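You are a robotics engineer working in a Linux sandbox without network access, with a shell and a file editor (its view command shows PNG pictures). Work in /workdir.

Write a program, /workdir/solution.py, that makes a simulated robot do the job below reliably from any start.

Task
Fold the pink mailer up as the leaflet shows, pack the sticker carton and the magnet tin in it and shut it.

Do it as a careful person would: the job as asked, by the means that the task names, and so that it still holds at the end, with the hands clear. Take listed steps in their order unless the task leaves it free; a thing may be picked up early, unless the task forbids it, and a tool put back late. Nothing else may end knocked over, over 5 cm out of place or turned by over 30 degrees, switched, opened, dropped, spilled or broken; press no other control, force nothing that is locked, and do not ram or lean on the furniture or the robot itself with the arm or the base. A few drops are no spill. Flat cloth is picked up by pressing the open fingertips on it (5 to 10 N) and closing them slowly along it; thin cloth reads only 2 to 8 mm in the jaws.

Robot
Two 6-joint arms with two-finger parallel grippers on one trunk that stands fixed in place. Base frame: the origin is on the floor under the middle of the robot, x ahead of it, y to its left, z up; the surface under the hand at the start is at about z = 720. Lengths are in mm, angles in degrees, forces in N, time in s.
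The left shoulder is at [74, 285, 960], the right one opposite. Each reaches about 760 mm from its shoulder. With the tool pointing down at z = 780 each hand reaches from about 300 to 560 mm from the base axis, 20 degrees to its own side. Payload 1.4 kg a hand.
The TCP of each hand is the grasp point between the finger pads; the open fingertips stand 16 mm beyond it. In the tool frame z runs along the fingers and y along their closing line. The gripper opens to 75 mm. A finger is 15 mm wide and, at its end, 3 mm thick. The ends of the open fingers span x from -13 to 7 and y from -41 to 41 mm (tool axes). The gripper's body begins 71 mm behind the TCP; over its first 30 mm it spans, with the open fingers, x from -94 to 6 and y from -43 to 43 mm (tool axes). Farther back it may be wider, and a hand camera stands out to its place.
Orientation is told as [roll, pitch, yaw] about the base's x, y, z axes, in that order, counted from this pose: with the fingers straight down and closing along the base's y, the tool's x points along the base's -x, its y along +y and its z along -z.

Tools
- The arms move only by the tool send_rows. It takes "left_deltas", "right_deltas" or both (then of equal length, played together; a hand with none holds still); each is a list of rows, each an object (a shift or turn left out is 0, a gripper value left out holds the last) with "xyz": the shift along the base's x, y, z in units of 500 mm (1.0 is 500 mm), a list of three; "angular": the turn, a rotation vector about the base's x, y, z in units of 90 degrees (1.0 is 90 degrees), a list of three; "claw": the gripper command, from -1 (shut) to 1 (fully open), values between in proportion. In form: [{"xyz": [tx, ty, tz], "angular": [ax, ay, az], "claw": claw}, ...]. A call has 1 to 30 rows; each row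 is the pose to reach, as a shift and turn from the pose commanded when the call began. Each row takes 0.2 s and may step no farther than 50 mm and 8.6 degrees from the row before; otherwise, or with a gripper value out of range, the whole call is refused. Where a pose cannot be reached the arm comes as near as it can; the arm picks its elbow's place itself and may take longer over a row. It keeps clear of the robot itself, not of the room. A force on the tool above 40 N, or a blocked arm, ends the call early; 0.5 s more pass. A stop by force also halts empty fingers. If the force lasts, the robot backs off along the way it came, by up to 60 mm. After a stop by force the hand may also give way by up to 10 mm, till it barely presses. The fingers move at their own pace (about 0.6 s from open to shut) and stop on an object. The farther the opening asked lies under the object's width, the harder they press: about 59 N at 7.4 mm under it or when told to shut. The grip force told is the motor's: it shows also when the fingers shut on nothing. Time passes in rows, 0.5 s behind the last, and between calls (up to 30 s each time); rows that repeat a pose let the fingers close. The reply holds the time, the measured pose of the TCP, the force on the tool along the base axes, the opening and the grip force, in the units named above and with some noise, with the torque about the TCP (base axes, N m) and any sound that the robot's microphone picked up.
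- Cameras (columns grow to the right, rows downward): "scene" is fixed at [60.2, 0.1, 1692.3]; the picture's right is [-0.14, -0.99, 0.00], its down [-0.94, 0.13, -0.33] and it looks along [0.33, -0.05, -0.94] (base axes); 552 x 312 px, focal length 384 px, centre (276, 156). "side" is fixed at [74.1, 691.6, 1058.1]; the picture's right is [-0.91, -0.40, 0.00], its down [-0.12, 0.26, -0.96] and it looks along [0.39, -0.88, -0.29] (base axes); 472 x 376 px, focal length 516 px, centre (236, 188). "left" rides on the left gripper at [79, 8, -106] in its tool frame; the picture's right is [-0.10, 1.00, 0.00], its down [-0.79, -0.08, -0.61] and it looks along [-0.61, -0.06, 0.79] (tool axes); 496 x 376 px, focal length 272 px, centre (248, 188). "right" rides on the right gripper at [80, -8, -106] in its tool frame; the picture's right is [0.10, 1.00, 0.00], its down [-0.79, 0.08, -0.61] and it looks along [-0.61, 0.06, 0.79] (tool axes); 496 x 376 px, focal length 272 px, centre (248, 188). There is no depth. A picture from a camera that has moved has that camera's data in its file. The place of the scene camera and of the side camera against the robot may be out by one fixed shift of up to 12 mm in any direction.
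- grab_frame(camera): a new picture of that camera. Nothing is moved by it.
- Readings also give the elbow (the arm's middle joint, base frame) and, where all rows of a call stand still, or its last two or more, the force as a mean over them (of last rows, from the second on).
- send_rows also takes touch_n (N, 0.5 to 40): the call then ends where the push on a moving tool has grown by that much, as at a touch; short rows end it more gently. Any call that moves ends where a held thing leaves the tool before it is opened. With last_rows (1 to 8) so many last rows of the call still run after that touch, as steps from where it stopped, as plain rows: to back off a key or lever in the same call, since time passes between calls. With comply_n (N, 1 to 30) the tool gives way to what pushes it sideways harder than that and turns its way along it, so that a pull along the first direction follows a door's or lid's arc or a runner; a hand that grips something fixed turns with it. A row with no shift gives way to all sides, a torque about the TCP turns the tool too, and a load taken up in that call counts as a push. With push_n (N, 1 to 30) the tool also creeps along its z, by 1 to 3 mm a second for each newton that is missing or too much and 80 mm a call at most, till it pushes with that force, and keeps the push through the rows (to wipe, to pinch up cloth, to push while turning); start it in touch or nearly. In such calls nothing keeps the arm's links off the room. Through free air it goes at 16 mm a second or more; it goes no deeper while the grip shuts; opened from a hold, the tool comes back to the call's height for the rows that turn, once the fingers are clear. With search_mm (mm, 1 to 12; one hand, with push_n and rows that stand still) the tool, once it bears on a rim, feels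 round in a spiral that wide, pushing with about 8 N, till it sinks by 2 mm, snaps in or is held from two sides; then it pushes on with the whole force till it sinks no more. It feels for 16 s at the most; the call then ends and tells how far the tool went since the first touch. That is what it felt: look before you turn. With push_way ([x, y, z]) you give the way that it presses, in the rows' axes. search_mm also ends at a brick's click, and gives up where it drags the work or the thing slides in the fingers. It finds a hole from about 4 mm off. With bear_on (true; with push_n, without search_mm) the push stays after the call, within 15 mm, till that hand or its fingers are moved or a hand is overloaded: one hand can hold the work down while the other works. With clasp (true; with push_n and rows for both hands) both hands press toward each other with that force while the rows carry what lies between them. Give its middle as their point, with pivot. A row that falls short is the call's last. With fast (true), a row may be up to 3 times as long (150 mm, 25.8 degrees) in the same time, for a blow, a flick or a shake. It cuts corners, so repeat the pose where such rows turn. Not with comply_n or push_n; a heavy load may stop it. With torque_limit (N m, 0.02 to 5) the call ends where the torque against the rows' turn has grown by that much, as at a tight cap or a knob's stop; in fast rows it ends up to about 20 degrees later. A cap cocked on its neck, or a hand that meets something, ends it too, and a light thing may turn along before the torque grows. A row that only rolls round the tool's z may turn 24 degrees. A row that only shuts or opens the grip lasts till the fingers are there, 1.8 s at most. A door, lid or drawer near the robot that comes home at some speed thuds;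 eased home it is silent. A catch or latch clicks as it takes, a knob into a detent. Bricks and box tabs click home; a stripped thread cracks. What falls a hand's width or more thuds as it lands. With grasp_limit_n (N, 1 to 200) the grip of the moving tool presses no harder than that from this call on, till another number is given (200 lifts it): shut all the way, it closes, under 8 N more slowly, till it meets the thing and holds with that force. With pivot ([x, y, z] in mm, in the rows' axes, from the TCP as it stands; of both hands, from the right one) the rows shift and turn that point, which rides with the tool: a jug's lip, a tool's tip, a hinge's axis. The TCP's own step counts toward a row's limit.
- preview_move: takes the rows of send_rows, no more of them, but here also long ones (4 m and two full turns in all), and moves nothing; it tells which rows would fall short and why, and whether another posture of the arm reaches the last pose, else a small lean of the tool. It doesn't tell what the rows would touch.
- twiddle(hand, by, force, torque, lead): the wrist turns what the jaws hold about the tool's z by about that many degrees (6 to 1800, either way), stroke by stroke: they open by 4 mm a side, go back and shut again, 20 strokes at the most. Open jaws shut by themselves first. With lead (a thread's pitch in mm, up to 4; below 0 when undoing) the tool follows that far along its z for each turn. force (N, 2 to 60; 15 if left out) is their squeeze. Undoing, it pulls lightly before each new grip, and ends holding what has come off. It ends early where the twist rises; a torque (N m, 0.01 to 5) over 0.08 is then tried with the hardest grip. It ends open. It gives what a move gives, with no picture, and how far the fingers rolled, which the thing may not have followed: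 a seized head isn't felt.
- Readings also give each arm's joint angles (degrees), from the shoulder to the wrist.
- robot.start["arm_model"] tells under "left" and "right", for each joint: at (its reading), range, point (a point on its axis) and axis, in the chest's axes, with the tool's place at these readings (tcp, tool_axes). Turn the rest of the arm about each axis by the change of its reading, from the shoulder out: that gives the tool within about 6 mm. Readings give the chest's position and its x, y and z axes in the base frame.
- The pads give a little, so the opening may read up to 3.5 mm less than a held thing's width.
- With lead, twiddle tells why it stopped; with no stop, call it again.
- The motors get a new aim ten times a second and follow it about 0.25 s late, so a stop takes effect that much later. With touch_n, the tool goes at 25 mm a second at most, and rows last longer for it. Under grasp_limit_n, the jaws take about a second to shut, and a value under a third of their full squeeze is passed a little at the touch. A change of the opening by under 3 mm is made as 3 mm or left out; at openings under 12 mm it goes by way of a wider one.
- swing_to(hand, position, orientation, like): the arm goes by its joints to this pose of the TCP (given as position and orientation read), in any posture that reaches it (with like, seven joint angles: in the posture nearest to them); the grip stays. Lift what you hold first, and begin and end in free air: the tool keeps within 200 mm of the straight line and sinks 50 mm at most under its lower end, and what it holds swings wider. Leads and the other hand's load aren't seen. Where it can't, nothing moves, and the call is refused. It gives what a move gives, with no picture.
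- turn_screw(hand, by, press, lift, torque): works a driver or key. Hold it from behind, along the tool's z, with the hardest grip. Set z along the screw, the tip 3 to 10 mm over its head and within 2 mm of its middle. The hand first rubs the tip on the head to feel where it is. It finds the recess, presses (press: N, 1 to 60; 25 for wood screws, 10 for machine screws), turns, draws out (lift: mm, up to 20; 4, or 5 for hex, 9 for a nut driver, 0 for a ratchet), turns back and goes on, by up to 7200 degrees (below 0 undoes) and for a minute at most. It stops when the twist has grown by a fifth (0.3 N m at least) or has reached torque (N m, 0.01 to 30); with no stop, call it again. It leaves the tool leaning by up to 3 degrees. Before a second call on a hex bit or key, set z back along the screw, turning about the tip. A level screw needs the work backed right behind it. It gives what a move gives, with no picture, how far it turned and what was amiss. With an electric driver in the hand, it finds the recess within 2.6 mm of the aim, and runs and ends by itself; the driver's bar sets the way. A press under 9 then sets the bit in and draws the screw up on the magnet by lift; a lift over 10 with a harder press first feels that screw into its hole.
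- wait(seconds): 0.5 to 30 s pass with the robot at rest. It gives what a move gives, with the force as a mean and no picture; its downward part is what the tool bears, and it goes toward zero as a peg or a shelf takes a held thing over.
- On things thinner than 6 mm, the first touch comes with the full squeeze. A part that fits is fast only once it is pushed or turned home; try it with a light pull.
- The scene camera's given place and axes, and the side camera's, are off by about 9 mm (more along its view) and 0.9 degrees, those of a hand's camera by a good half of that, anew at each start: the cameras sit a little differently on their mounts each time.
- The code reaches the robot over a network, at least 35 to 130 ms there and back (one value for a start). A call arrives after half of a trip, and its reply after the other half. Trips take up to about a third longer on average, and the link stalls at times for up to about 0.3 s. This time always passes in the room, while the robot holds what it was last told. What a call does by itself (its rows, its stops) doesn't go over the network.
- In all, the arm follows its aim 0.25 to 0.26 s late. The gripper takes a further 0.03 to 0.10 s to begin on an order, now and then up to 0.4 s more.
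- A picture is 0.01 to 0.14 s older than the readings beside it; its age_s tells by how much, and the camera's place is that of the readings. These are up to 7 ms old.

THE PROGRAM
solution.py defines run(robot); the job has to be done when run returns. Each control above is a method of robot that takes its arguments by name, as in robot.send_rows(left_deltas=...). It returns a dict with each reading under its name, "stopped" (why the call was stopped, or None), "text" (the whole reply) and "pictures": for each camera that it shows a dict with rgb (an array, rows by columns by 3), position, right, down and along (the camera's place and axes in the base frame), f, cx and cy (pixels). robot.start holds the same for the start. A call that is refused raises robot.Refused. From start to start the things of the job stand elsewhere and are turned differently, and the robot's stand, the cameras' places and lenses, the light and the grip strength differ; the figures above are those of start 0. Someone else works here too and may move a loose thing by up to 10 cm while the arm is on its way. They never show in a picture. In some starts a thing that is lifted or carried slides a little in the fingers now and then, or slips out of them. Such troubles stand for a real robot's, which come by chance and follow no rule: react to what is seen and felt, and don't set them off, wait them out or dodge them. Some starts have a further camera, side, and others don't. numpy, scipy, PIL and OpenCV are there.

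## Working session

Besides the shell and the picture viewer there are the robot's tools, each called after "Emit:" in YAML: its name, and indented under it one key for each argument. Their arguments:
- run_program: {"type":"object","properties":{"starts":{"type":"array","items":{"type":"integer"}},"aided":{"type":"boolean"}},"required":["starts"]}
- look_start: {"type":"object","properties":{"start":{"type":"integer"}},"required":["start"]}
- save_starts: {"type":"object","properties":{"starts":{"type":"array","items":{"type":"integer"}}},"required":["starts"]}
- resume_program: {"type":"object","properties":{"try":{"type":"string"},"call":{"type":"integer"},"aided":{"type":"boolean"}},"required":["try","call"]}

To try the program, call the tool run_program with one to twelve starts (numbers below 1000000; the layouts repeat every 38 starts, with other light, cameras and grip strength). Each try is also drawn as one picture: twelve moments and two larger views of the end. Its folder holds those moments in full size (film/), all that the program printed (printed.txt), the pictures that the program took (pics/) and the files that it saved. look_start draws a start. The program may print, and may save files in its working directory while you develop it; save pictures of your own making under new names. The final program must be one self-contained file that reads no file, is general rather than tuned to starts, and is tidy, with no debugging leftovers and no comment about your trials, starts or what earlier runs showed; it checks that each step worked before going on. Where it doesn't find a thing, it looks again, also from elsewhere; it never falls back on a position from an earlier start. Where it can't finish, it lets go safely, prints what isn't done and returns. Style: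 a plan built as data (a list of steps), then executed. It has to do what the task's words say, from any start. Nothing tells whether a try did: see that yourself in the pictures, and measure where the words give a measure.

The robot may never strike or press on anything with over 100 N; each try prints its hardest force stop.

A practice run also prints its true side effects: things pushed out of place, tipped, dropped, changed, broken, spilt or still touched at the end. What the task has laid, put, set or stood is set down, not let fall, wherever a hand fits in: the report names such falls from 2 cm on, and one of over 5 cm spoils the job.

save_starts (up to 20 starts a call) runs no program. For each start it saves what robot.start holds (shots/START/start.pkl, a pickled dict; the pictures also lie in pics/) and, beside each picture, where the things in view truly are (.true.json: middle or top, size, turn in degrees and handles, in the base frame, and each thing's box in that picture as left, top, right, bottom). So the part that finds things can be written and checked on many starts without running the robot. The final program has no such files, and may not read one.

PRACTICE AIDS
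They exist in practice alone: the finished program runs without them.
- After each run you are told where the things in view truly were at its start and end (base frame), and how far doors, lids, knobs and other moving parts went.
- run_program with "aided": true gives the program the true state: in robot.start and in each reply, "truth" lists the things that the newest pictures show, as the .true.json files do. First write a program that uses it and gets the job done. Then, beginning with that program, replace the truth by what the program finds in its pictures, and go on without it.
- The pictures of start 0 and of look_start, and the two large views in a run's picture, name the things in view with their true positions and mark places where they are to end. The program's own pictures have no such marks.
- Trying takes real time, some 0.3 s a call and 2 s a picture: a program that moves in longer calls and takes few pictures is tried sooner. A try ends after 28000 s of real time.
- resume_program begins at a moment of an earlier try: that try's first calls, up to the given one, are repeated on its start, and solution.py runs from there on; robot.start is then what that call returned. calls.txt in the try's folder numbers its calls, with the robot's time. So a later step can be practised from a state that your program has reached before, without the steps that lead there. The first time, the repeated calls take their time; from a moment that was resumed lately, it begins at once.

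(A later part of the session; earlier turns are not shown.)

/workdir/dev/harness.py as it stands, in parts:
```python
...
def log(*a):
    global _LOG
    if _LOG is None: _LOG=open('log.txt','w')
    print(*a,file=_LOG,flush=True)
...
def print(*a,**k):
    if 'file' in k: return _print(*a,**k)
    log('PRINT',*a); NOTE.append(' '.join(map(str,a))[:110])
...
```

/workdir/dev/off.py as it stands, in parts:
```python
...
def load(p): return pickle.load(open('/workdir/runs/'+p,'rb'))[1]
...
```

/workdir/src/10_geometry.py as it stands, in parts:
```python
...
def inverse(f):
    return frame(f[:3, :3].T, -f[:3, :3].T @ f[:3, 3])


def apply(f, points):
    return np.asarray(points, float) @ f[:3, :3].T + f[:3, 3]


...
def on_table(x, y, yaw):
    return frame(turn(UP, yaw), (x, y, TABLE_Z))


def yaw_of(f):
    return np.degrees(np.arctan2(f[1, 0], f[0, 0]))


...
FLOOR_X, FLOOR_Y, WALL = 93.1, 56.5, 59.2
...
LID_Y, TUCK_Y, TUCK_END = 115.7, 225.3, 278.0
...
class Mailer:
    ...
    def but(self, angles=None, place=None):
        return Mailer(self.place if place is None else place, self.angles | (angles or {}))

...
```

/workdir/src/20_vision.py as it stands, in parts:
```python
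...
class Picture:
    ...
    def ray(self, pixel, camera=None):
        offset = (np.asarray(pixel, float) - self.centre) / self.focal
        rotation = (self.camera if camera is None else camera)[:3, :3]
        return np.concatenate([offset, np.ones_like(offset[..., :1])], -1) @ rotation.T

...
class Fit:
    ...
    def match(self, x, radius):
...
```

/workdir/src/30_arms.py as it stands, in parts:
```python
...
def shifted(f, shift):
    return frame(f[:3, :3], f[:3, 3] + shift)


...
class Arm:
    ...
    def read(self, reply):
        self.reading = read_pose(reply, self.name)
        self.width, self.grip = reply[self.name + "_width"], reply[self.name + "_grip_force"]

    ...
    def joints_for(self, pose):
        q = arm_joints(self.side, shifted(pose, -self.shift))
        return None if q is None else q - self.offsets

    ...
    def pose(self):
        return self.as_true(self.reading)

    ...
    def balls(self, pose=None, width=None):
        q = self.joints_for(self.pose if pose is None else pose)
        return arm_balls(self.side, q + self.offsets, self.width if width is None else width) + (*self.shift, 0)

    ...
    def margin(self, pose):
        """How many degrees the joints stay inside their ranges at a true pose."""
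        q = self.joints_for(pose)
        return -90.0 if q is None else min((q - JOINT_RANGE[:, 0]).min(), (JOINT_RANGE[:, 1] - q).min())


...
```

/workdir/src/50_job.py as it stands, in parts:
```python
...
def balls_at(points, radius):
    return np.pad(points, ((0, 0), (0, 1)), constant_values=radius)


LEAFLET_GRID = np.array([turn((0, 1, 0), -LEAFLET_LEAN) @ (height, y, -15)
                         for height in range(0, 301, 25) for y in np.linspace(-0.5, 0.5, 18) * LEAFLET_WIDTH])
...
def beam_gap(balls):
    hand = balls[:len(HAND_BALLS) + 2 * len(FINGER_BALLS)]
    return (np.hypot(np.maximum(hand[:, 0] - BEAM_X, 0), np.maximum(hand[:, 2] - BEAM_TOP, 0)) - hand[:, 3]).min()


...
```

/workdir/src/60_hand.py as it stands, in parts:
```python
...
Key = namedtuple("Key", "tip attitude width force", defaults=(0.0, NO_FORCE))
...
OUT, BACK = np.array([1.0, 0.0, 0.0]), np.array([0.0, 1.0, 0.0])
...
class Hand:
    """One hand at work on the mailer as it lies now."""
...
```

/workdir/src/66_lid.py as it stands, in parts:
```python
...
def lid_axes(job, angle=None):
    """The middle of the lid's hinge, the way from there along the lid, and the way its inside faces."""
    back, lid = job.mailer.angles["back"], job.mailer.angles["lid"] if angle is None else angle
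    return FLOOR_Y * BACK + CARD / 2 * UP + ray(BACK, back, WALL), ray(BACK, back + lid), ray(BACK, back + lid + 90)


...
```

```bash
cd /workdir; f(){ awk "/#### fold and lock the $2 side try 1/,/STEP $3/" runs/$1/log.txt | grep "peel\|start_side\|follow\|roll_inner\|seat_tabs\|grip\|heard\|set_down\|####" | sed -E 's/^ +[0-9]+ //' | cut -c1-100 | awk '/\| *$/ && !/seat|grip/ {next} {print}'; }; echo 5R; f 066_start5 right 7; echo 1R; f 066_start1 right 7; echo 1L;  f 066_start1 left 8; echo 10R; f 066_start10 right 7
```

```text
5R
#### fold and lock the right side try 1
peel r(213,-0,15.9) w0 F(-8,-0,1) | rt=8 ri=8
peel r(204,-0,33.0) w0 F(-7,-0,-1) | rt=17 ri=22
peel r(192,-0,45.8) w0 F(-6,-0,-3) | ri=41
peel r(220,-3,50.4) w0 F(-0,0,2) | rt=2 ri=17
start_side r(171,0,53.9) w0 F(-1,-0,1) | ro=25 rt=11 ri=30
follow r(138,-2,82.2) w0 F(-1,-0,1) | ro=51 rbe=86
follow r(117,1,82.8) w30 F(-2,0,-1) | ro=69 rbe=88
follow r(98,1,73.5) w55 F(-1,-0,-2) | ro=84
follow r(89,-1,59.6) w69 F(-2,0,-3) | ro=90 rt=13 ri=34 rbe=90
follow r(81,-1,48.1) w68 F(-2,0,-3) | rt=29 ri=42
follow r(74,-2,43.1) w62 F(-0,0,-2) | rt=48
follow r(73,-2,37.8) w54 F(0,0,-1) | rt=61 ri=47
follow r(74,-2,35.6) w48 F(-0,1,-2) | rt=72
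follow r(75,-1,29.7) w42 F(-0,1,-3) | rt=85 ri=48
follow r(81,1,23.9) w32 F(-2,1,-7) | rt=94 ri=54
roll_inner_wall r(80,-1,16.2) w32 F(-0,0,-4) | ri=58
roll_inner_wall r(82,1,15.7) w32 F(1,0,-0) | rt=96
grip r(90,-0,17.2) w8.8 g40 F(-0,0,-2) | front=86 rt=71 ri=109
seat_tabs r(91,-1,15.7) w14 F(-0,0,-0) | 
grip r(91,-1,15.7) w8.8 g21 F(-0,0,-0) | rt=75 ri=105
seat_tabs r(91,-3,14.0) w8.8 g21 F(-0,1,-12) | 
seat_tabs r(92,-3,13.0) w8.8 g21 F(-0,0,-17) | 
   [314] ['heard: click, click']
seat_tabs r(92,-3,11.6) w9.1 g22 F(-0,0,-23) | rt=80 ri=101
grip r(91,-1,14.1) w20 F(-0,0,-1) | 
grip l(-90,22,3.8) w24 F(-0,-0,-0) | lbe=84 x=416 y=-2
set_down r(89,-1,58.2) w0 F(0,-0,-18) | rt=93 ri=87
1R
#### fold and lock the right side try 1
peel r(213,-0,15.1) w0 F(-8,-0,1) | rt=7 ri=7
peel r(207,-0,30.8) w0 F(-8,-0,-0) | rt=16 ri=16
peel r(197,-0,43.3) w0 F(-7,-0,-2) | ri=32
peel r(221,-1,50.3) w0 F(-0,0,1) | rt=2 ri=11
start_side r(172,0,53.4) w0 F(-2,-0,1) | rt=12 ri=25 ro=22
follow r(138,-1,80.4) w0 F(-2,0,0) | rt=10 ri=21 ro=52
follow r(116,1,80.3) w30 F(-3,1,-1) | ro=72 rfe=87 rbe=87
follow r(100,3,71.6) w55 F(-2,0,-1) | ro=86 rfe=89 rbe=89
follow r(88,2,60.8) w68 F(-2,0,-3) | rt=16 ri=29 ro=90
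follow r(79,1,50.8) w68 F(-3,0,-3) | rt=36 ri=32
follow r(71,0,44.1) w62 F(0,-0,-2) | rt=60
follow r(73,-0,38.8) w54 F(1,-0,-1) | rt=76
follow r(73,-0,35.3) w48 F(0,0,-2) | rt=90 ri=30
follow r(75,-0,29.1) w40 F(0,0,-2) | rt=98 ri=39 ro=88
follow r(80,1,23.4) w32 F(-0,1,-5) | ri=52
roll_inner_wall r(78,-0,15.4) w32 F(0,0,-3) | ri=57
grip r(88,1,15.6) w8.6 g36 F(0,0,-0) | rt=69 ri=111 ro=90
seat_tabs r(89,1,15.7) w14 F(0,-0,0) | ri=108
grip r(89,1,15.7) w9.0 g12 F(0,-0,0) | ri=110
seat_tabs r(89,0,13.8) w9.0 g12 F(-0,0,-11) | rt=70
   [362] ['heard: click, click']
seat_tabs r(89,-1,12.2) w9.1 g13 F(0,0,-16) | rt=80 ri=100
grip r(89,1,14.0) w20 F(-0,0,-1) | 
grip l(-91,23,4.6) w24 F(-0,0,-2) | lbe=84
set_down r(89,-1,60.2) w0 F(0,-0,-19) | back=88 front=88 rt=94 ri=86
1L
#### fold and lock the left side try 1
peel l(-213,-1,14.8) w0 F(8,-0,1) | lt=7 li=7
peel l(-206,-1,32.7) w0 F(7,-0,-0) | lt=16 li=17
peel l(-167,1,43.5) w0 F(1,-0,1) | lt=-0 li=2
peel l(-212,-0,17.8) w0 F(8,-0,0) | lt=9 li=10
peel l(-205,-0,33.0) w0 F(7,-0,-0) | lt=17 li=19
peel l(-193,-0,45.1) w0 F(6,-0,-2) | li=36
peel l(-219,0,51.2) w0 F(-0,-0,1) | lt=3 li=14
start_side l(-172,0,53.4) w0 F(1,-0,1) | lt=12 lo=23 li=26
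follow l(-137,-3,81.5) w0 F(1,-0,1) | lo=52 li=25 lbe=85
follow l(-117,1,80.2) w30 F(2,0,-1) | lo=70 lbe=87 lfe=88
follow l(-99,2,72.2) w55 F(1,-0,-1) | lo=85 lbe=89 lfe=89
follow l(-89,1,60.8) w68 F(2,0,-3) | lt=15 lo=90 li=30
follow l(-80,1,49.6) w68 F(2,0,-3) | lt=32 li=36
follow l(-76,0,43.0) w62 F(1,-0,-3) | lt=53
follow l(-72,-1,37.9) w54 F(-0,-0,-2) | lt=70
follow l(-73,-2,33.8) w47 F(-0,0,-2) | lt=85
follow l(-74,-1,28.7) w41 F(-0,0,-2) | lt=99 li=35
follow l(-80,0,23.4) w32 F(1,1,-5) | li=48
roll_inner_wall l(-79,-0,15.7) w31 F(-0,0,-3) | li=55
grip l(-89,0,17.2) w8.6 g35 F(0,0,-1) | lt=73 li=108
seat_tabs l(-89,0,17.6) w14 F(0,0,-1) | lt=80 li=100
   [439] ['heard: click, click']
grip l(-90,1,17.5) w9.1 g17 F(0,0,-1) | 
grip l(-90,1,17.7) w20 F(-0,0,-0) | 
set_down l(-86,-3,57.0) w0 F(-1,-0,-16) | lt=95 li=86
10R
#### fold and lock the right side try 1
peel r(212,-1,16.8) w0 F(-8,0,1) | ri=8 rt=8
peel r(206,-1,31.3) w0 F(-7,0,-1) | ri=16 rt=16
peel r(197,-2,42.2) w0 F(-7,-0,-1) | ri=30
peel r(221,-0,51.6) w0 F(-1,0,0) | ri=10 rt=2
start_side r(172,-0,53.4) w0 F(-1,-0,1) | ri=21 rt=12 ro=23
follow r(138,-3,80.4) w0 F(-1,-0,1) | ri=18 rt=10 ro=53 rbe=88
follow r(115,1,83.3) w30 F(-1,-0,-0) | ro=74
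follow r(102,-3,68.2) w55 F(-1,0,-1) | rfe=89 ro=88 rbe=89
follow r(89,-2,59.4) w68 F(-3,1,-2) | ri=27 rt=20 ro=90
follow r(79,1,52.5) w68 F(-3,1,-3) | rt=39
follow r(72,3,46.2) w63 F(-1,1,-2) | rt=60
follow r(71,3,41.1) w53 F(-0,0,-2) | ri=33 rt=72
follow r(72,3,36.6) w46 F(-0,0,-3) | ri=40 rt=79
follow r(74,2,30.0) w41 F(-0,-0,-3) | ri=50 rt=85
follow r(79,1,21.6) w33 F(-1,-0,-4) | ri=60 rt=89 front=84
roll_inner_wall r(78,-1,15.1) w32 F(0,-0,-3) | ri=64
roll_inner_wall r(84,1,13.9) w32 F(1,-0,1) | ri=71
grip r(89,-1,14.3) w8.4 g42 F(-0,0,0) | ri=112 rt=68 ro=90 lbe=89 yaw=-95
seat_tabs r(89,0,13.2) w14 F(0,-0,2) | ri=107 rt=70
grip r(89,0,13.3) w8.6 g36 F(0,-0,1) | ri=111
seat_tabs r(91,0,12.6) w8.6 g36 F(-0,-0,-10) | 
seat_tabs r(91,-0,11.9) w8.6 g36 F(-0,-0,-16) | 
seat_tabs r(91,-1,11.2) w8.6 g36 F(-0,-0,-22) | 
seat_tabs r(88,-2,13.0) w13 F(1,-0,2) | ri=107
grip r(90,-2,13.1) w8.9 g21 F(0,-0,2) | ri=111
seat_tabs r(91,-2,12.0) w8.9 g22 F(-0,0,-10) | 
seat_tabs r(92,-2,11.4) w8.9 g22 F(-0,0,-16) | 
seat_tabs r(92,-4,10.8) w8.9 g22 F(-0,0,-22) | 
seat_tabs r(89,-2,13.2) w13 F(0,0,2) | ri=107
grip r(91,-2,13.4) w8.4 g40 F(0,0,1) | ri=111
seat_tabs r(90,-4,12.4) w8.4 g40 F(0,0,-10) | 
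seat_tabs r(92,-4,11.9) w8.4 g40 F(-0,0,-16) | 
seat_tabs r(92,-4,11.6) w8.4 g40 F(-0,0,-22) | 
grip r(91,-3,12.9) w21 F(0,0,-1) | ri=104
grip l(-88,22,3.7) w24 F(-0,0,-1) | rbe=86 back=88 lbe=82
#### fold and lock the right side try 2
follow r(86,-3,60.5) w75 F(-3,1,-1) | ro=64 rbe=88
follow r(78,-2,62.1) w75 F(-3,1,-0) | ro=78
follow r(73,1,61.7) w75 F(-3,1,-1) | rfe=89 ro=87 rbe=89
follow r(73,0,46.1) w62 F(-2,0,-0) | ro=84
follow r(73,-0,38.0) w54 F(-0,-0,2) | rt=52 ro=82
follow r(73,1,37.9) w48 F(-1,0,-0) | ri=70 rt=55 back=91
follow r(73,1,30.5) w42 F(-1,0,-1) | ri=76 rt=60 ro=88
follow r(77,1,22.2) w33 F(-2,0,-3) | ri=84 rt=66
roll_inner_wall r(80,-1,12.4) w32 F(0,-0,-2) | ri=90 rt=68
grip r(89,-1,12.4) w8.6 g41 F(-0,-0,1) | ri=111 ro=90
seat_tabs r(88,-1,12.7) w14 F(0,-0,1) | ri=106
grip r(89,-1,12.8) w8.9 g19 F(0,-0,1) | ri=111
seat_tabs r(90,-2,11.7) w8.9 g19 F(0,-0,-9) | 
seat_tabs r(91,-1,11.4) w8.9 g20 F(-0,-0,-16) | 
seat_tabs r(91,-2,10.0) w8.9 g19 F(0,-0,-21) | ri=106 rt=74
seat_tabs r(90,-4,12.2) w15 F(0,0,2) | ri=104
grip r(90,-3,12.2) w8.6 g37 F(0,-0,2) | 
seat_tabs r(91,-3,11.0) w8.6 g37 F(0,0,-10) | 
seat_tabs r(92,-3,10.7) w8.6 g37 F(0,0,-15) | 
seat_tabs r(92,-5,10.2) w8.6 g36 F(0,0,-21) | 
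seat_tabs r(90,-3,13.5) w12 F(0,0,1) | rt=76
grip r(90,-3,13.8) w8.6 g34 F(0,0,1) | 
seat_tabs r(92,-4,12.5) w8.6 g34 F(-0,0,-11) | 
seat_tabs r(92,-4,12.1) w8.6 g33 F(-0,0,-16) | 
seat_tabs r(91,-5,11.7) w8.6 g34 F(0,0,-22) | 
grip r(89,-5,13.7) w20 F(0,0,-0) | 
grip l(-91,23,3.0) w24 F(-0,0,-1) | lbe=82
   [430] ['heard: click, click']
set_down r(88,-2,58.6) w0 F(0,-0,-18) | ri=86 rt=94 front=88
```

```bash
cd /workdir; for s in 1 10; do echo == $s; awk '/#### pack the carton try 1/,/#### pack the tin try 3/' runs/066_start$s/log.txt | cut -c1-150 | grep -v "let_go\|checkpoint" | sed -E 's/ (front|back|lo|lt|li|lfe|lbe|ro|rt|ri|rfe|rbe)=90//g'; done; ls runs/066_start10/pics | tail -30 | tr '\n' ' '
```

```text
== 1
#### pack the carton try 1
[595] LOOK share 0.70 n 584 0s (418,2,-103) err(3,-2,0) lid=-32 tuck=58[86] lw=92 r
  601 pick_up l(-372,-102,29.8) w75 F(-0,-0,-1) | 
  605 pick_up l(-373,-103,5.3) w75 F(-0,0,-1) | 
  607 pick_up l(-370,-106,3.8) w47.4 g11 F(-0,0,-0) | Cy=386
  608 carry l(-368,-108,81.7) w47.4 g11 F(0,-1,3) | Cx=395 Cy=384 Cz=805
  609 carry l(-21,4,90.2) w47.4 g12 F(-0,0,-0) | Cx=428 Cy=26 Cz=816
  610 carry l(-21,5,6.8) w47.4 g12 F(-0,0,-1) | Cz=733
  611 carry l(-21,4,6.6) w58 F(0,1,-1) | Cz=731
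  612 carry l(-21,3,91.2) w58 F(-0,-0,1) | lw=90
[617] LOOK share 0.70 n 576 1s (417,1,-103) err(2,-3,0) lid=-32 tuck=57[86] lw=89 r
STEP 12 @590 pack the carton: ok x1 (417,1,-103) err(2,-3,0) lid=-32 tuck=57[86] lw=89 ri
#### pack the tin try 1
[627] LOOK share 0.71 n 606 0s (417,1,-103) err(2,-3,-0) back=89 lid=-30 tuck=57[86] lw=89 
  639 pick_up r(394,60,30.4) w75 F(0,-0,-1) | 
  641 pick_up r(396,57,2.3) w75 F(0,0,-1) | 
  644 pick_up r(396,60,5.1) w52.3 g11 F(0,-0,-0) | 
  645 carry r(395,58,82.5) w52.3 g12 F(0,-0,3) | Tx=383 Tz=806
  646 carry r(39,3,88.8) w52.3 g12 F(-0,0,-0) | rw=95 y=14 yaw=-100 Cy=36 Tx=412 Ty=-35 Tz=810
  647 settle r(37,2,89.6) w52.3 g11 F(0,0,-0) | rw=93
  648 carry r(37,1,10.3) w52.3 g12 F(-0,1,-3) | Tz=732
  649 carry r(36,2,10.3) w64 F(-0,0,-3) | 
  650 carry r(40,0,89.6) w64 F(0,-0,2) | 
[655] LOOK share 0.75 n 666 0s (417,12,-100) err(1,-2,-0) back=89 lid=-31 tuck=57[86] lw=89
#### pack the tin try 2
[665] LOOK share 0.76 n 687 0s (418,12,-100) err(2,-2,-0) back=89 lid=-32 tuck=57[86] lw=89
PRINT Trying to pack the tin: the tin is no longer there
#### pack the tin try 3
== 10
#### pack the carton try 1
[666] LOOK share 0.68 n 559 1s (412,2,-104) err(1,-2,-0) lid=-34 tuck=67 lw=90 rfe=
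  675 pick_up l(-378,-71,31.8) w75 F(-0,1,-2) | 
  677 pick_up l(-378,-72,2.0) w75 F(-0,1,-2) | 
  680 pick_up l(-378,-71,4.0) w47.5 g7 F(0,0,-0) | 
  681 carry l(-378,-74,80.6) w47.5 g8 F(0,-0,3) | Cx=438 Cz=804
  682 carry l(-24,3,88.3) w47.5 g7 F(-0,-0,1) | Cx=422 Cy=28 Cz=812
  683 settle l(-21,4,89.9) w47.5 g8 F(-0,-0,0) | Cy=25
  684 carry l(-17,6,7.9) w47.5 g8 F(-0,1,-1) | Cx=424 Cy=21 Cz=732
  685 carry l(-18,6,7.5) w58 F(0,0,-1) | 
  686 carry l(-19,2,90.2) w58 F(-0,-1,2) | 
[691] LOOK share 0.68 n 557 1s (411,3,-105) err(0,-1,-1) lid=-34 tuck=67 lw=90 rfe=
STEP 12 @661 pack the carton: ok x1 (411,3,-105) err(0,-1,-1) lid=-34 tuck=67 lw=90
#### pack the tin try 1
[701] LOOK share 0.69 n 578 1s (412,1,-104) err(1,-3,-0) back=89 lid=-34 tuck=68 lw=90 rfe=
  707 pick_up r(366,200,31.6) w75 F(0,0,-1) | 
  711 pick_up r(371,201,6.9) w75 F(0,0,-1) | 
  714 pick_up r(371,197,0.8) w52.8 g10 F(0,0,-0) | Ty=-404
  715 carry r(370,196,76.9) w52.8 g10 F(0,0,1) | Tx=515 Tz=804
  716 carry r(36,11,93.0) w52.8 g10 F(-0,-0,-2) | lid=-29 tuck=73 x=368 y=106 yaw=-86 Cx=378 Cy=126 Tx=416 Ty=-31 Tz=821
  717 settle r(35,5,88.1) w52.8 g11 F(0,-1,-1) | lid=-31 tuck=80 x=361 y=111 yaw=-88 Cx=371 Cy=131 Tx=411 Ty=-29 Tz=816
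  718 settle r(36,1,88.8) w52.8 g11 F(1,-1,-1) | lid=-29 Tx=407
  720 carry r(36,0,3.4) w52.8 g10 F(1,-1,0) | rw=106 lid=-42 tuck=59 x=330 y=128 yaw=-91 tilt=16 Cx=345 Cy=149 Cz=743 Tx=405 Tz=731
  721 carry r(44,-6,2.0) w64 F(0,-0,-0) | rw=99 lid=-39 x=336 y=126 yaw=-86 tilt=0 Cx=347 Cy=147 Cz=731 Tx=399 Ty=-34 Tz=728
  722 carry r(48,-8,88.8) w64 F(-0,-0,1) | rw=90
[727] LOOK share 0.70 n 400 1s (337,122,-86) err(1,-4,0) front=88 back=89 lid=-38 tuck=61 lw=84[90] 
#### pack the tin try 2
[737] LOOK share 0.80 n 731 1s (336,124,-87) err(-0,-2,-1) lid=-38 tuck=61 lw=90 rf
  740 reach l(-39,-56,40.8) w36 F(0,0,-2) | 
  742 grip l(-39,-56,38.4) w2.6 g59 F(-0,0,-1) | x=338 Cx=349
  743 take_front l(83,10,40.6) w2.4 g59 F(-0,0,1) | x=408 y=6 yaw=-89 Cx=421 Cy=27 Cz=733 Tx=415 Ty=-116
  744 settle l(-38,-56,39.8) w2.4 g59 F(-0,-0,0) | x=410 y=2 Cx=423 Cy=23 Ty=-119
  747 withdraw l(-39,-55,38.9) w2.4 g59 F(0,0,-0) | 
  748 grip l(-39,-56,38.8) w36 F(0,0,-0) | Cz=731
  749 withdraw l(-53,-57,93.0) w36 F(-0,0,2) | 
[754] LOOK share 0.80 n 689 0s (410,-1,-89) err(0,-3,-0) lid=-37 tuck=62 lw=90 rfe=
PRINT Trying to pack the tin: the tin is no longer there
#### pack the tin try 3
797_scene.json 797_scene.png 798_right.json 798_right.png 801_right.json 801_right.png 812_scene.json 812_scene.png 813_left.json 813_left.png 814_right.json 814_right.png 815_scene.json 815_scene.png 816_right.json 816_right.png 819_right.json 819_right.png 830_scene.json 830_scene.png 831_left.json 831_left.png 832_right.json 832_right.png 833_scene.json 833_scene.png 834_right.json 834_right.png 837_right.json 837_right.png 
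```

```bash
cd /workdir; ls runs/066_start1/pics | grep png | tail -28 | tr '\n' ' '; sed -n '618,622p;655,672p' runs/066_start1/calls.txt | cut -c1-80; cat dev/mont.py
```

```text
664_scene.png 665_left.png 666_right.png 667_scene.png 668_right.png 670_scene.png 671_left.png 674_scene.png 676_right.png 692_scene.png 693_left.png 694_right.png 697_right.png 702_scene.png 703_left.png 704_right.png 705_scene.png 708_right.png 719_scene.png 720_left.png 721_right.png 722_scene.png 725_right.png 736_scene.png 737_left.png 738_right.png 739_scene.png 742_right.png 618 872.7 s send_rows
619 876.9 s send_rows
620 877.0 s grab_frame
621 881.9 s send_rows
622 883.0 s wait
655 924.4 s grab_frame
656 926.8 s send_rows
657 931.7 s send_rows
658 931.8 s grab_frame
659 936.6 s send_rows
660 937.7 s wait
661 939.9 s send_rows
662 942.1 s send_rows
663 942.2 s grab_frame
664 942.3 s grab_frame
665 942.4 s grab_frame
666 942.9 s grab_frame
667 945.2 s send_rows
668 949.7 s send_rows
669 949.8 s grab_frame
670 950.6 s send_rows
671 951.8 s send_rows
672 952.6 s send_rows
import sys,cv2,numpy as np,glob
# usage: mont.py out cols scale files...
out,cols,sc=sys.argv[1],int(sys.argv[2]),float(sys.argv[3])
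ims=[]
for f in sys.argv[4:]:
    im=cv2.imread(f); im=cv2.resize(im,None,fx=sc,fy=sc,interpolation=cv2.INTER_CUBIC if sc>1 else cv2.INTER_AREA)
    cv2.putText(im,f.split('/')[-1][:-4],(4,14),0,0.5,(0,255,255),1); ims.append(im)
H=max(i.shape[0] for i in ims);W=max(i.shape[1] for i in ims)
ims=[cv2.copyMakeBorder(i,0,H-i.shape[0],0,W-i.shape[1],0) for i in ims]
while len(ims)%cols: ims.append(np.zeros_like(ims[0]))
cv2.imwrite(out,np.vstack([np.hstack(ims[k:k+cols]) for k in range(0,len(ims),cols)]))
```

```bash
cd /workdir/runs/066_start1/pics; ls | grep png | sed -n '70,200p' | tr '\n' ' '; cd /workdir; P=runs/066_start1/pics; python3 dev/mont.py v/a.png 3 0.8 $P/697_right.png $P/705_scene.png $P/708_right.png $(ls $P/*_left.png | awk -F/ '$4>"654" && $4<"660"') $P/671_left.png  $P/676_right.png
```

```text
443_scene.png 444_left.png 455_scene.png 456_left.png 486_scene.png 487_left.png 488_right.png 496_scene.png 497_left.png 498_right.png 509_scene.png 510_left.png 524_scene.png 525_left.png 544_scene.png 545_left.png 546_right.png 557_scene.png 558_right.png 579_scene.png 580_left.png 581_right.png 594_scene.png 595_right.png 608_scene.png 609_right.png 626_scene.png 627_left.png 628_right.png 632_scene.png 633_left.png 634_right.png 635_scene.png 638_left.png 654_scene.png 655_left.png 656_right.png 659_left.png 664_scene.png 665_left.png 666_right.png 667_scene.png 668_right.png 670_scene.png 671_left.png 674_scene.png 676_right.png 692_scene.png 693_left.png 694_right.png 697_right.png 702_scene.png 703_left.png 704_right.png 705_scene.png 708_right.png 719_scene.png 720_left.png 721_right.png 722_scene.png 725_right.png 736_scene.png 737_left.png 738_right.png 739_scene.png 742_right.png 
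```

View /workdir/v/a.png

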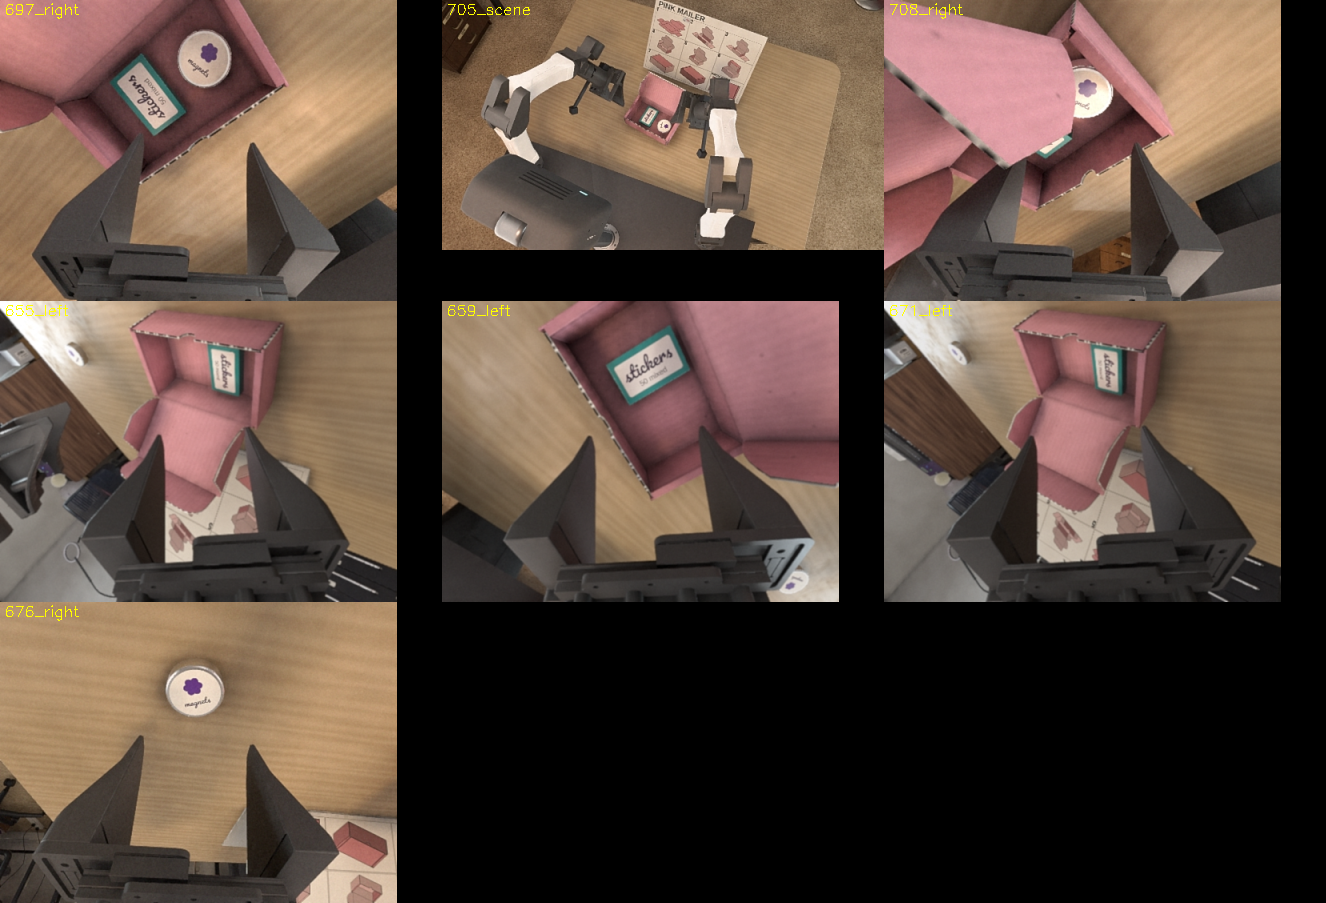

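```bash
cd /workdir
python3 - <<'EOF'
import re,collections
T={0:0}; K={}
for l in open('/workdir/runs/066_start1/calls.txt'):
    m=re.match(r'(\d+) ([\d.]+) s (\w+)',l)
    if m: T[int(m[1])]=float(m[2]); K[int(m[1])]=m[3]
N={}; ck=[]
for l in open('/workdir/runs/066_start1/log.txt'):
    m=re.match(r'  (\d+) (\S+) ',l)
    if m: N[int(m[1])]=m[2]
    m=re.match(r'== checkpoint (\d+) step (\d+) (.*) t=([\d.]+)',l)
    if m: ck.append((int(m[1]),m[3],float(m[4])))
S=collections.Counter(); C=collections.Counter()
for n in range(1,623):
    k=N.get(n, 'go/settle' if K[n]=='send_rows' else K[n]); d=T[n]-T[n-1]
    if k=='go/settle': k='go' if d>1.1 else 'settle'
    S[k]+=d; C[k]+=1
print([(k,round(v),C[k]) for k,v in S.most_common(22)])
print([(b[0]-a[0],a[1][:14],round(b[2]-a[2])) for a,b in zip(ck,ck[1:])])
EOF
ls -l --time-style=full-iso runs/066_start1/ck_*.pkl | awk '{print substr($7,1,8), $9}' | tr '\n' ' '; nproc; ps aux --sort=-%cpu | head -4 | cut -c1-150
```

```text
[('go', 249, 109), ('settle', 54, 65), ('sweep', 52, 41), ('withdraw', 51, 30), ('drag', 42, 40), ('reach', 41, 32), ('set_down', 40, 13), ('fold_ear', 37, 8), ('grip', 34, 23), ('calibrate', 30, 10), ('rock', 24, 14), ('peel', 24, 15), ('follow', 22, 20), ('wait', 22, 15), ('bend_wing', 20, 10), ('carry', 19, 10), ('flatten_wing', 17, 14), ('pick_up', 12, 6), ('grab_frame', 12, 103), ('take_front', 10, 4), ('fold_tuck', 9, 7), ('lay_over', 8, 2)]
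[(24, 'find the blank', 37), (21, 'put the carton', 25), (3, 'put the tin ou', 1), (123, 'raise the fron', 147), (62, 'raise the back', 91), (38, 'fold the right', 56), (23, 'retry', 48), (24, 'fold the left ', 49), (66, 'fold and lock ', 86), (75, 'fold and lock ', 98), (48, 'fold the left ', 71), (35, 'fold the tuck ', 53), (47, 'fold the right', 71), (32, 'pack the carto', 47), (38, 'pack the tin', 55), (17, 'retry', 24), (17, 'retry', 24)]
06:24:38 runs/066_start1/ck_0001.pkl 06:25:08 runs/066_start1/ck_0025.pkl 06:25:29 runs/066_start1/ck_0046.pkl 06:25:31 runs/066_start1/ck_0049.pkl 06:28:38 runs/066_start1/ck_0172.pkl 06:30:36 runs/066_start1/ck_0234.pkl 06:31:35 runs/066_start1/ck_0272.pkl 06:32:40 runs/066_start1/ck_0295.pkl 06:33:42 runs/066_start1/ck_0319.pkl 06:36:32 runs/066_start1/ck_0385.pkl 06:38:48 runs/066_start1/ck_0460.pkl 06:41:24 runs/066_start1/ck_0508.pkl 06:43:15 runs/066_start1/ck_0543.pkl 06:46:29 runs/066_start1/ck_0590.pkl 06:47:13 runs/066_start1/ck_0622.pkl 06:48:05 runs/066_start1/ck_0660.pkl 06:48:23 runs/066_start1/ck_0677.pkl 06:48:42 runs/066_start1/ck_0694.pkl 2
USER       PID %CPU %MEM    VSZ   RSS TTY      STAT START   TIME COMMAND
root         1  0.2  0.3  66048 13908 ?        S<Ll Dec30   1:47 /process_api --firecracker-init --addr 0.0.0.0:2024 --max-ws-buffer-size 32768 --bloc
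root      9659  0.1  0.0      0     0 ?        I    11:36   0:00 [kdamond.0]
```

```bash
cd /workdir; for d in runs/066_* runs/065_*; do echo $d $(ls -l --time-style=full-iso $d/ck_*.pkl | awk '{print substr($7,1,8)}' | sed -n '1p;$p'); done
```

```text
runs/066_start1 06:24:38 06:48:42
runs/066_start10 06:24:38 06:52:38
runs/066_start19 06:24:38 06:34:10
runs/066_start5 06:24:37 06:42:08
runs/065_start1 05:38:58 05:45:39
runs/065_start10 05:38:58 05:40:29
runs/065_start19 05:38:58 06:06:37
```

```bash
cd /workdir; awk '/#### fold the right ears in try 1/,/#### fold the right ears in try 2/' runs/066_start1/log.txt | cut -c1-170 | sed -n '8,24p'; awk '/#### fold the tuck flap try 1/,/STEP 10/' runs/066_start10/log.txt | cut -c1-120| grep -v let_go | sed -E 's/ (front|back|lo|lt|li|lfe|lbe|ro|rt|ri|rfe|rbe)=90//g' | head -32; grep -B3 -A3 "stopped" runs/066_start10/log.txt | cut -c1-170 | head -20
```

```text
[248] LOOK share 0.86 n 924 0s (410,3,-89) err(1,-3,1) front=90 back=84 lid=-38 tuck=12 lfe=-42 lbe=-41 rfe=-42 rbe=-41
  250 reach l(-43,-16,13.8) w30 F(-0,0,-0) | 
  254 set_down l(-41,-17,-2.4) w29 F(-1,-0,-22) | 
   [255] ['the right forearm leant on something, up to 5 N']
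  255 go r(149,122,53.7) w0 F(0,-1,-0) | back=81 lid=-42
   [256] stopped: stopped in row 3 (right hand): the arm was blocked; the commanded pose is now the measured one
   [256] ['the right forearm leant on something, up to 14 N']
  258 reach r(130,132,40.7) w0 F(0,-0,0) | 
PRINT Trying to fold the right ears in: the right hand was stopped
  259 let_go l(-37,-8,5.6) w30 F(-0,-0,0) | 
  260 let_go l(-38,-7,5.6) w46 F(0,-0,0) | 
  261 let_go r(130,132,41.0) w0 F(0,-0,0) | 
  262 let_go r(130,133,41.1) w16 F(-0,-0,-0) | 
  263 let_go l(-37,-30,69.7) w46 F(-0,-0,1) | 
  264 let_go r(184,129,81.7) w16 F(0,-0,1) | 
[271] LOOK share 0.87 n 913 1s (412,1,-89) err(2,-4,1) front=90 back=81 lid=-41 tuck=12 lfe=-42 lbe=-41 rfe=-42 rbe=-41
== checkpoint 272 step 5 retry t=359.3
#### fold the tuck flap try 1
  555 reach l(-42,-58,39.0) w36 F(1,-0,-0) | 
  557 grip l(-40,-55,39.2) w2.6 g59 F(0,-0,-0) | x=413
  558 take_front l(-91,-10,39.9) w2.6 g59 F(-0,0,1) | x=429 y=37 yaw=-100
  559 settle l(-40,-57,40.0) w2.6 g59 F(-0,0,0) | tilt=2
  560 hold_front l(-43,-58,34.6) w2.6 g59 F(-0,-1,-13) | tilt=0
[563] LOOK share 0.80 n 279 0s (434,30,-102) err(4,-7,-1) lid=-34 tuck=7[12] l
PRINT Trying to fold the tuck flap: the right hand cannot reach
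[575] LOOK share 0.75 n 607 1s (431,34,-102) err(1,-3,-1) back=91 lid=-36 tuck=17[12] 
== checkpoint 576 step 10 retry t=799.1
#### fold the tuck flap try 2
  579 reach l(-40,-54,42.4) w36 F(1,0,-2) | 
  581 grip l(-39,-56,38.5) w2.6 g59 F(1,0,-1) | x=432
  582 take_front l(-39,-55,40.0) w2.4 g59 F(-0,-0,0) | 
  584 hold_front l(-41,-59,35.0) w2.6 g59 F(-1,-0,-13) | 
[587] LOOK share 0.79 n 282 0s (437,28,-104) err(6,-9,-3) front=91 lid=-36 tuck=18[12] 
  589 reach r(53,130,178.9) w40 F(-1,0,-1) | 
  591 grip r(51,131,173.9) w2.4 g59 F(-0,-0,-1) | lid=-40 tuck=22
  592 fold_tuck r(52,123,176.6) w2.2 g59 F(-1,1,-2) | tuck=35
  593 fold_tuck r(52,120,171.9) w2.2 g59 F(-3,3,-3) | lid=-42 tuck=52
  594 fold_tuck r(52,118,163.5) w2.2 g59 F(-3,4,-4) | lid=-46 tuck=73
  595 fold_tuck r(52,115,154.3) w2.2 g59 F(-5,6,-4) | lid=-48 tuck=92
  596 fold_tuck r(52,116,141.1) w2.2 g59 F(-4,5,-2) | lid=-52 tuck=112
  597 fold_tuck r(52,117,127.7) w2.2 g59 F(-2,4,-1) | back=87 lid=-55 tuck=131
  598 fold_tuck r(54,64,180.9) w1.9 g59 F(-2,2,-1) | lid=-21 tuck=76
  599 withdraw r(55,64,180.5) w1.9 g59 F(-0,0,-0) | 
  600 grip r(55,64,180.5) w30 F(0,0,-0) | lid=-28 tuck=71
  601 withdraw r(105,40,198.6) w30 F(2,-2,1) | tuck=67
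  603 withdraw l(-43,-66,38.6) w2.6 g59 F(0,-0,-1) | 
  604 grip l(-43,-66,39.0) w30 F(0,0,-2) | 
  605 withdraw l(-83,-70,76.6) w30 F(-1,-0,2) | lid=-31
[610] LOOK share 0.71 n 537 1s (432,34,-102) err(1,-4,-1) back=91 lid=-33 tuck=69 lbe=
  131 rock l(27,-81,4.5) w66.0 g16 F(-0,-0,-26) | front=18
  132 rock l(27,-78,8.7) w65.3 g11 F(-1,0,-26) | front=28
  133 rock l(27,-80,11.1) w55.2 g13 F(-0,1,-25) | front=31
   [134] stopped: stopped in row 2 (left hand): the held thing left the tool; the commanded pose is now the measured one
  137 send r(71,125,196.3) w0 F(0,0,0) | front=9
  137 rock l(27,-89,20.4) w21 F(-0,0,0) | 
  138 rock l(22,-98,22.4) w74 F(1,4,-8) | front=6 tilt=5
--
  472 roll_inner_wall l(-79,-1,16.6) w32 F(0,0,-4) | li=54
  473 roll_inner_wall l(-82,0,15.5) w32 F(-1,-0,0) | li=55 lo=89
  474 ease r(29,-12,3.7) w0 F(-0,0,-10) | 
   [475] stopped: stopped in row 1 (right hand): the force on the tool passed its limit at 40 N (the readings are from after the stop); the commanded pose is now the meas
  477 grip l(-90,1,16.2) w8.6 g41 F(0,-0,0) | li=107 lt=74
  478 seat_tabs l(-90,1,16.2) w14 F(0,0,-0) | li=102 lt=77
  479 grip l(-89,0,16.2) w9.1 g21 F(-0,0,-0) | 
```

```bash
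cd /workdir; cat > v/lf.py <<'EOF'
exec(open('/workdir/dev/off.py').read())
import json
job=pickle.load(open('runs/066_start1/ck_0272.pkl','rb'))[-1]
print(job.leaflet[:3,3],yaw_of(job.leaflet))
T=json.load(open('shots/1/pics/000_scene.true.json'))['things']; print([ (t['name'],{k:v for k,v in t.items() if k in('centre','size','yaw','top','tilt')}) for t in T if 'mailer' not in t['name']])
h=Hand(job,'right'); L=balls_at(apply(job.leaflet,LEAFLET_GRID),17)
for tip in ((149,122,53.7),(130,132,40.7),(118,125,14)):
    p=h.pose(Key(np.array(tip),(50,0,0))); B=h.arm.balls(p,0)
    d=(cdist(B[:,:3],L[:,:3])-B[:,3:]-17).min(1); k=np.argsort(d)[:4]; print(tip,[(i,B[i].round(),round(d[i])) for i in k]); 
    loc=apply(inverse(job.leaflet),B[k,:3]); print(loc.round())
EOF
python3 v/lf.py; python3 dev/mont.py v/a.png 2 1.2 runs/066_start1/pics/$(ls runs/066_start1/pics | grep "scene.png" | awk '$1>"280"' | head -1) shots/1/pics/000_side.png 2>&1 | tail -1; ls shots/1/pics/ runs/066_start1/film
```

```text
[600.4 -55.8 720. ] -9.0
[('sticker carton', {'centre': [384.0, 206.0, 728.0], 'size': [75.0, 48.0, 17.0], 'yaw': -19.0, 'tilt': 0}), ('magnet tin', {'centre': [385.0, -393.0, 728.0], 'size': [54.0, 54.0, 17.0], 'yaw': 109.0, 'tilt': 0})]
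(149, 122, 53.7) [(np.int64(1), array([ 607., -240.,  829.,   27.]), -6), (np.int64(13), array([ 608., -213.,  815.,   19.]), -5), (np.int64(19), array([ 608., -198.,  833.,   19.]), 7), (np.int64(0), array([ 606., -217.,  857.,   27.]), 9)]
[[  35. -181.  109.]
 [  32. -154.   95.]
 [  30. -139.  113.]
 [  31. -158.  137.]]
(130, 132, 40.7) [(np.int64(1), array([ 616., -221.,  816.,   27.]), -20), (np.int64(13), array([ 618., -194.,  802.,   19.]), -15), (np.int64(19), array([ 618., -179.,  820.,   19.]), -5), (np.int64(0), array([ 616., -198.,  844.,   27.]), -4)]
[[  42. -161.   96.]
 [  39. -134.   82.]
 [  37. -119.  100.]
 [  38. -138.  124.]]
(118, 125, 14) [(np.int64(1), array([ 609., -209.,  790.,   27.]), -22), (np.int64(13), array([ 611., -182.,  775.,   19.]), -14), (np.int64(19), array([ 611., -167.,  793.,   19.]), -11), (np.int64(0), array([ 609., -186.,  817.,   27.]), -8)]
[[  33. -150.   70.]
 [  30. -123.   55.]
 [  28. -108.   73.]
 [  29. -127.   97.]]
runs/066_start1/film:
00_0s.png
01_63s.png
02_150s.png
03_274s.png
04_429s.png
05_554s.png
06_710s.png
07_834s.png
08_888s.png
09_895s.png
10_967s.png
11_1016s.png

shots/1/pics/:
000_left.json
000_left.png
000_left.true.json
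000_right.json
000_right.png
000_right.true.json
000_scene.json
000_scene.png
000_scene.true.json
000_side.json
000_side.png
000_side.true.json
```

```bash
cd /workdir; cat > v/tk.py <<'EOF'
exec(open('/workdir/dev/off.py').read())
job=pickle.load(open('runs/066_start10/ck_0576.pkl','rb'))[-1]
print(job.arms['right'].offsets, job.arms['right'].shift)
def key(lid, tuck, width=0.5,sl=60):
    hinge, along, inward = lid_axes(job, lid)
    radial = ray(along, tuck, 1, inward)
    return Key(hinge + (TUCK_Y - LID_Y) * along + 27 * radial + 52 * OUT,(-ray(radial, sl, 1, OUT), ray(radial, sl+90, 1, OUT)), width)
for x,y,yaw in ((434,30,-102),(420,30,-102),(410,30,-102),(410,30,-108),(400,35,-108),(420,10,-108),(410,0,-112),(395,0,-112)):
    job.mailer=job.mailer.but(place=on_table(x,y,yaw)); h=Hand(job,'right'); out=[]
    for lid,tuck in ((-28,5),(-34,7),(-42,15)):
        p=h.pose(key(lid,tuck)); P=[shifted(p,-50*p[:3,2]),p]
        out.append([round(h.arm.margin(q)) for q in P])
    ms=[round(h.arm.margin(h.pose(key(*a)))) for a in ((-45,70),(-55,130),(-35,100),(-15,70))]
    hl=Hand(job,'left'); ph=hl.pose(Key(40 * OUT - FLOOR_Y * BACK + ray(-BACK, 90, 39), (42,-3, 90), 0.5))
    J=lambda p:None if h.arm.joints_for(p) is None else h.arm.joints_for(p).round()
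    print(x,y,yaw,out,ms,'holder',round(hl.arm.margin(ph)),round(beam_gap(hl.arm.balls(ph,1))),J(P[0]),J(h.pose(key(-55,130))))
EOF
python3 v/tk.py
```

```text
[-0.  -0.1  0.3 -1.8  0.8 -0.2] [-8.1 -0.6  1.1]
434 30 -102 [[21, 27], [-90, 14], [-90, -90]] [47, 11, 25, 39] holder 38 193 None [ 24.  49. 127. -77.  64. -81.]
420 30 -102 [[26, 27], [14, 25], [-5, 18]] [48, 9, 23, 36] holder 39 179 [  7.  74.  15.  85.  26. -51.] [ 25.  48. 130. -79.  65. -80.]
410 30 -102 [[26, 27], [18, 25], [14, 25]] [48, 7, 22, 34] holder 40 169 [  7.  63.  36.  74.  26. -50.] [ 25.  48. 133. -81.  66. -80.]
410 30 -108 [[27, 30], [25, 27], [25, 27]] [54, 4, 19, 31] holder 31 177 [  5.  48.  65.  51.  27. -40.] [ 28.  47. 136. -84.  74. -79.]
400 35 -108 [[28, 30], [26, 28], [25, 27]] [54, 2, 18, 30] holder 30 167 [  6.  45.  70.  48.  27. -39.] [ 29.  47. 138. -86.  76. -79.]
420 10 -108 [[26, 28], [25, 26], [25, 26]] [51, 4, 20, 31] holder 34 187 [  3.  52.  57.  59.  27. -45.] [ 24.  47. 136. -84.  70. -80.]
410 0 -112 [[27, 30], [25, 27], [25, 27]] [50, -1, 16, 26] holder 30 183 [  1.  43.  74.  48.  27. -41.] [ 25.  46. 141. -89.  75. -79.]
395 0 -112 [[27, 30], [25, 27], [25, 27]] [46, -4, 14, 23] holder 32 168 [  1.  39.  80.  45.  27. -41.] [ 26.  46. 145. -92.  76. -79.]
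```

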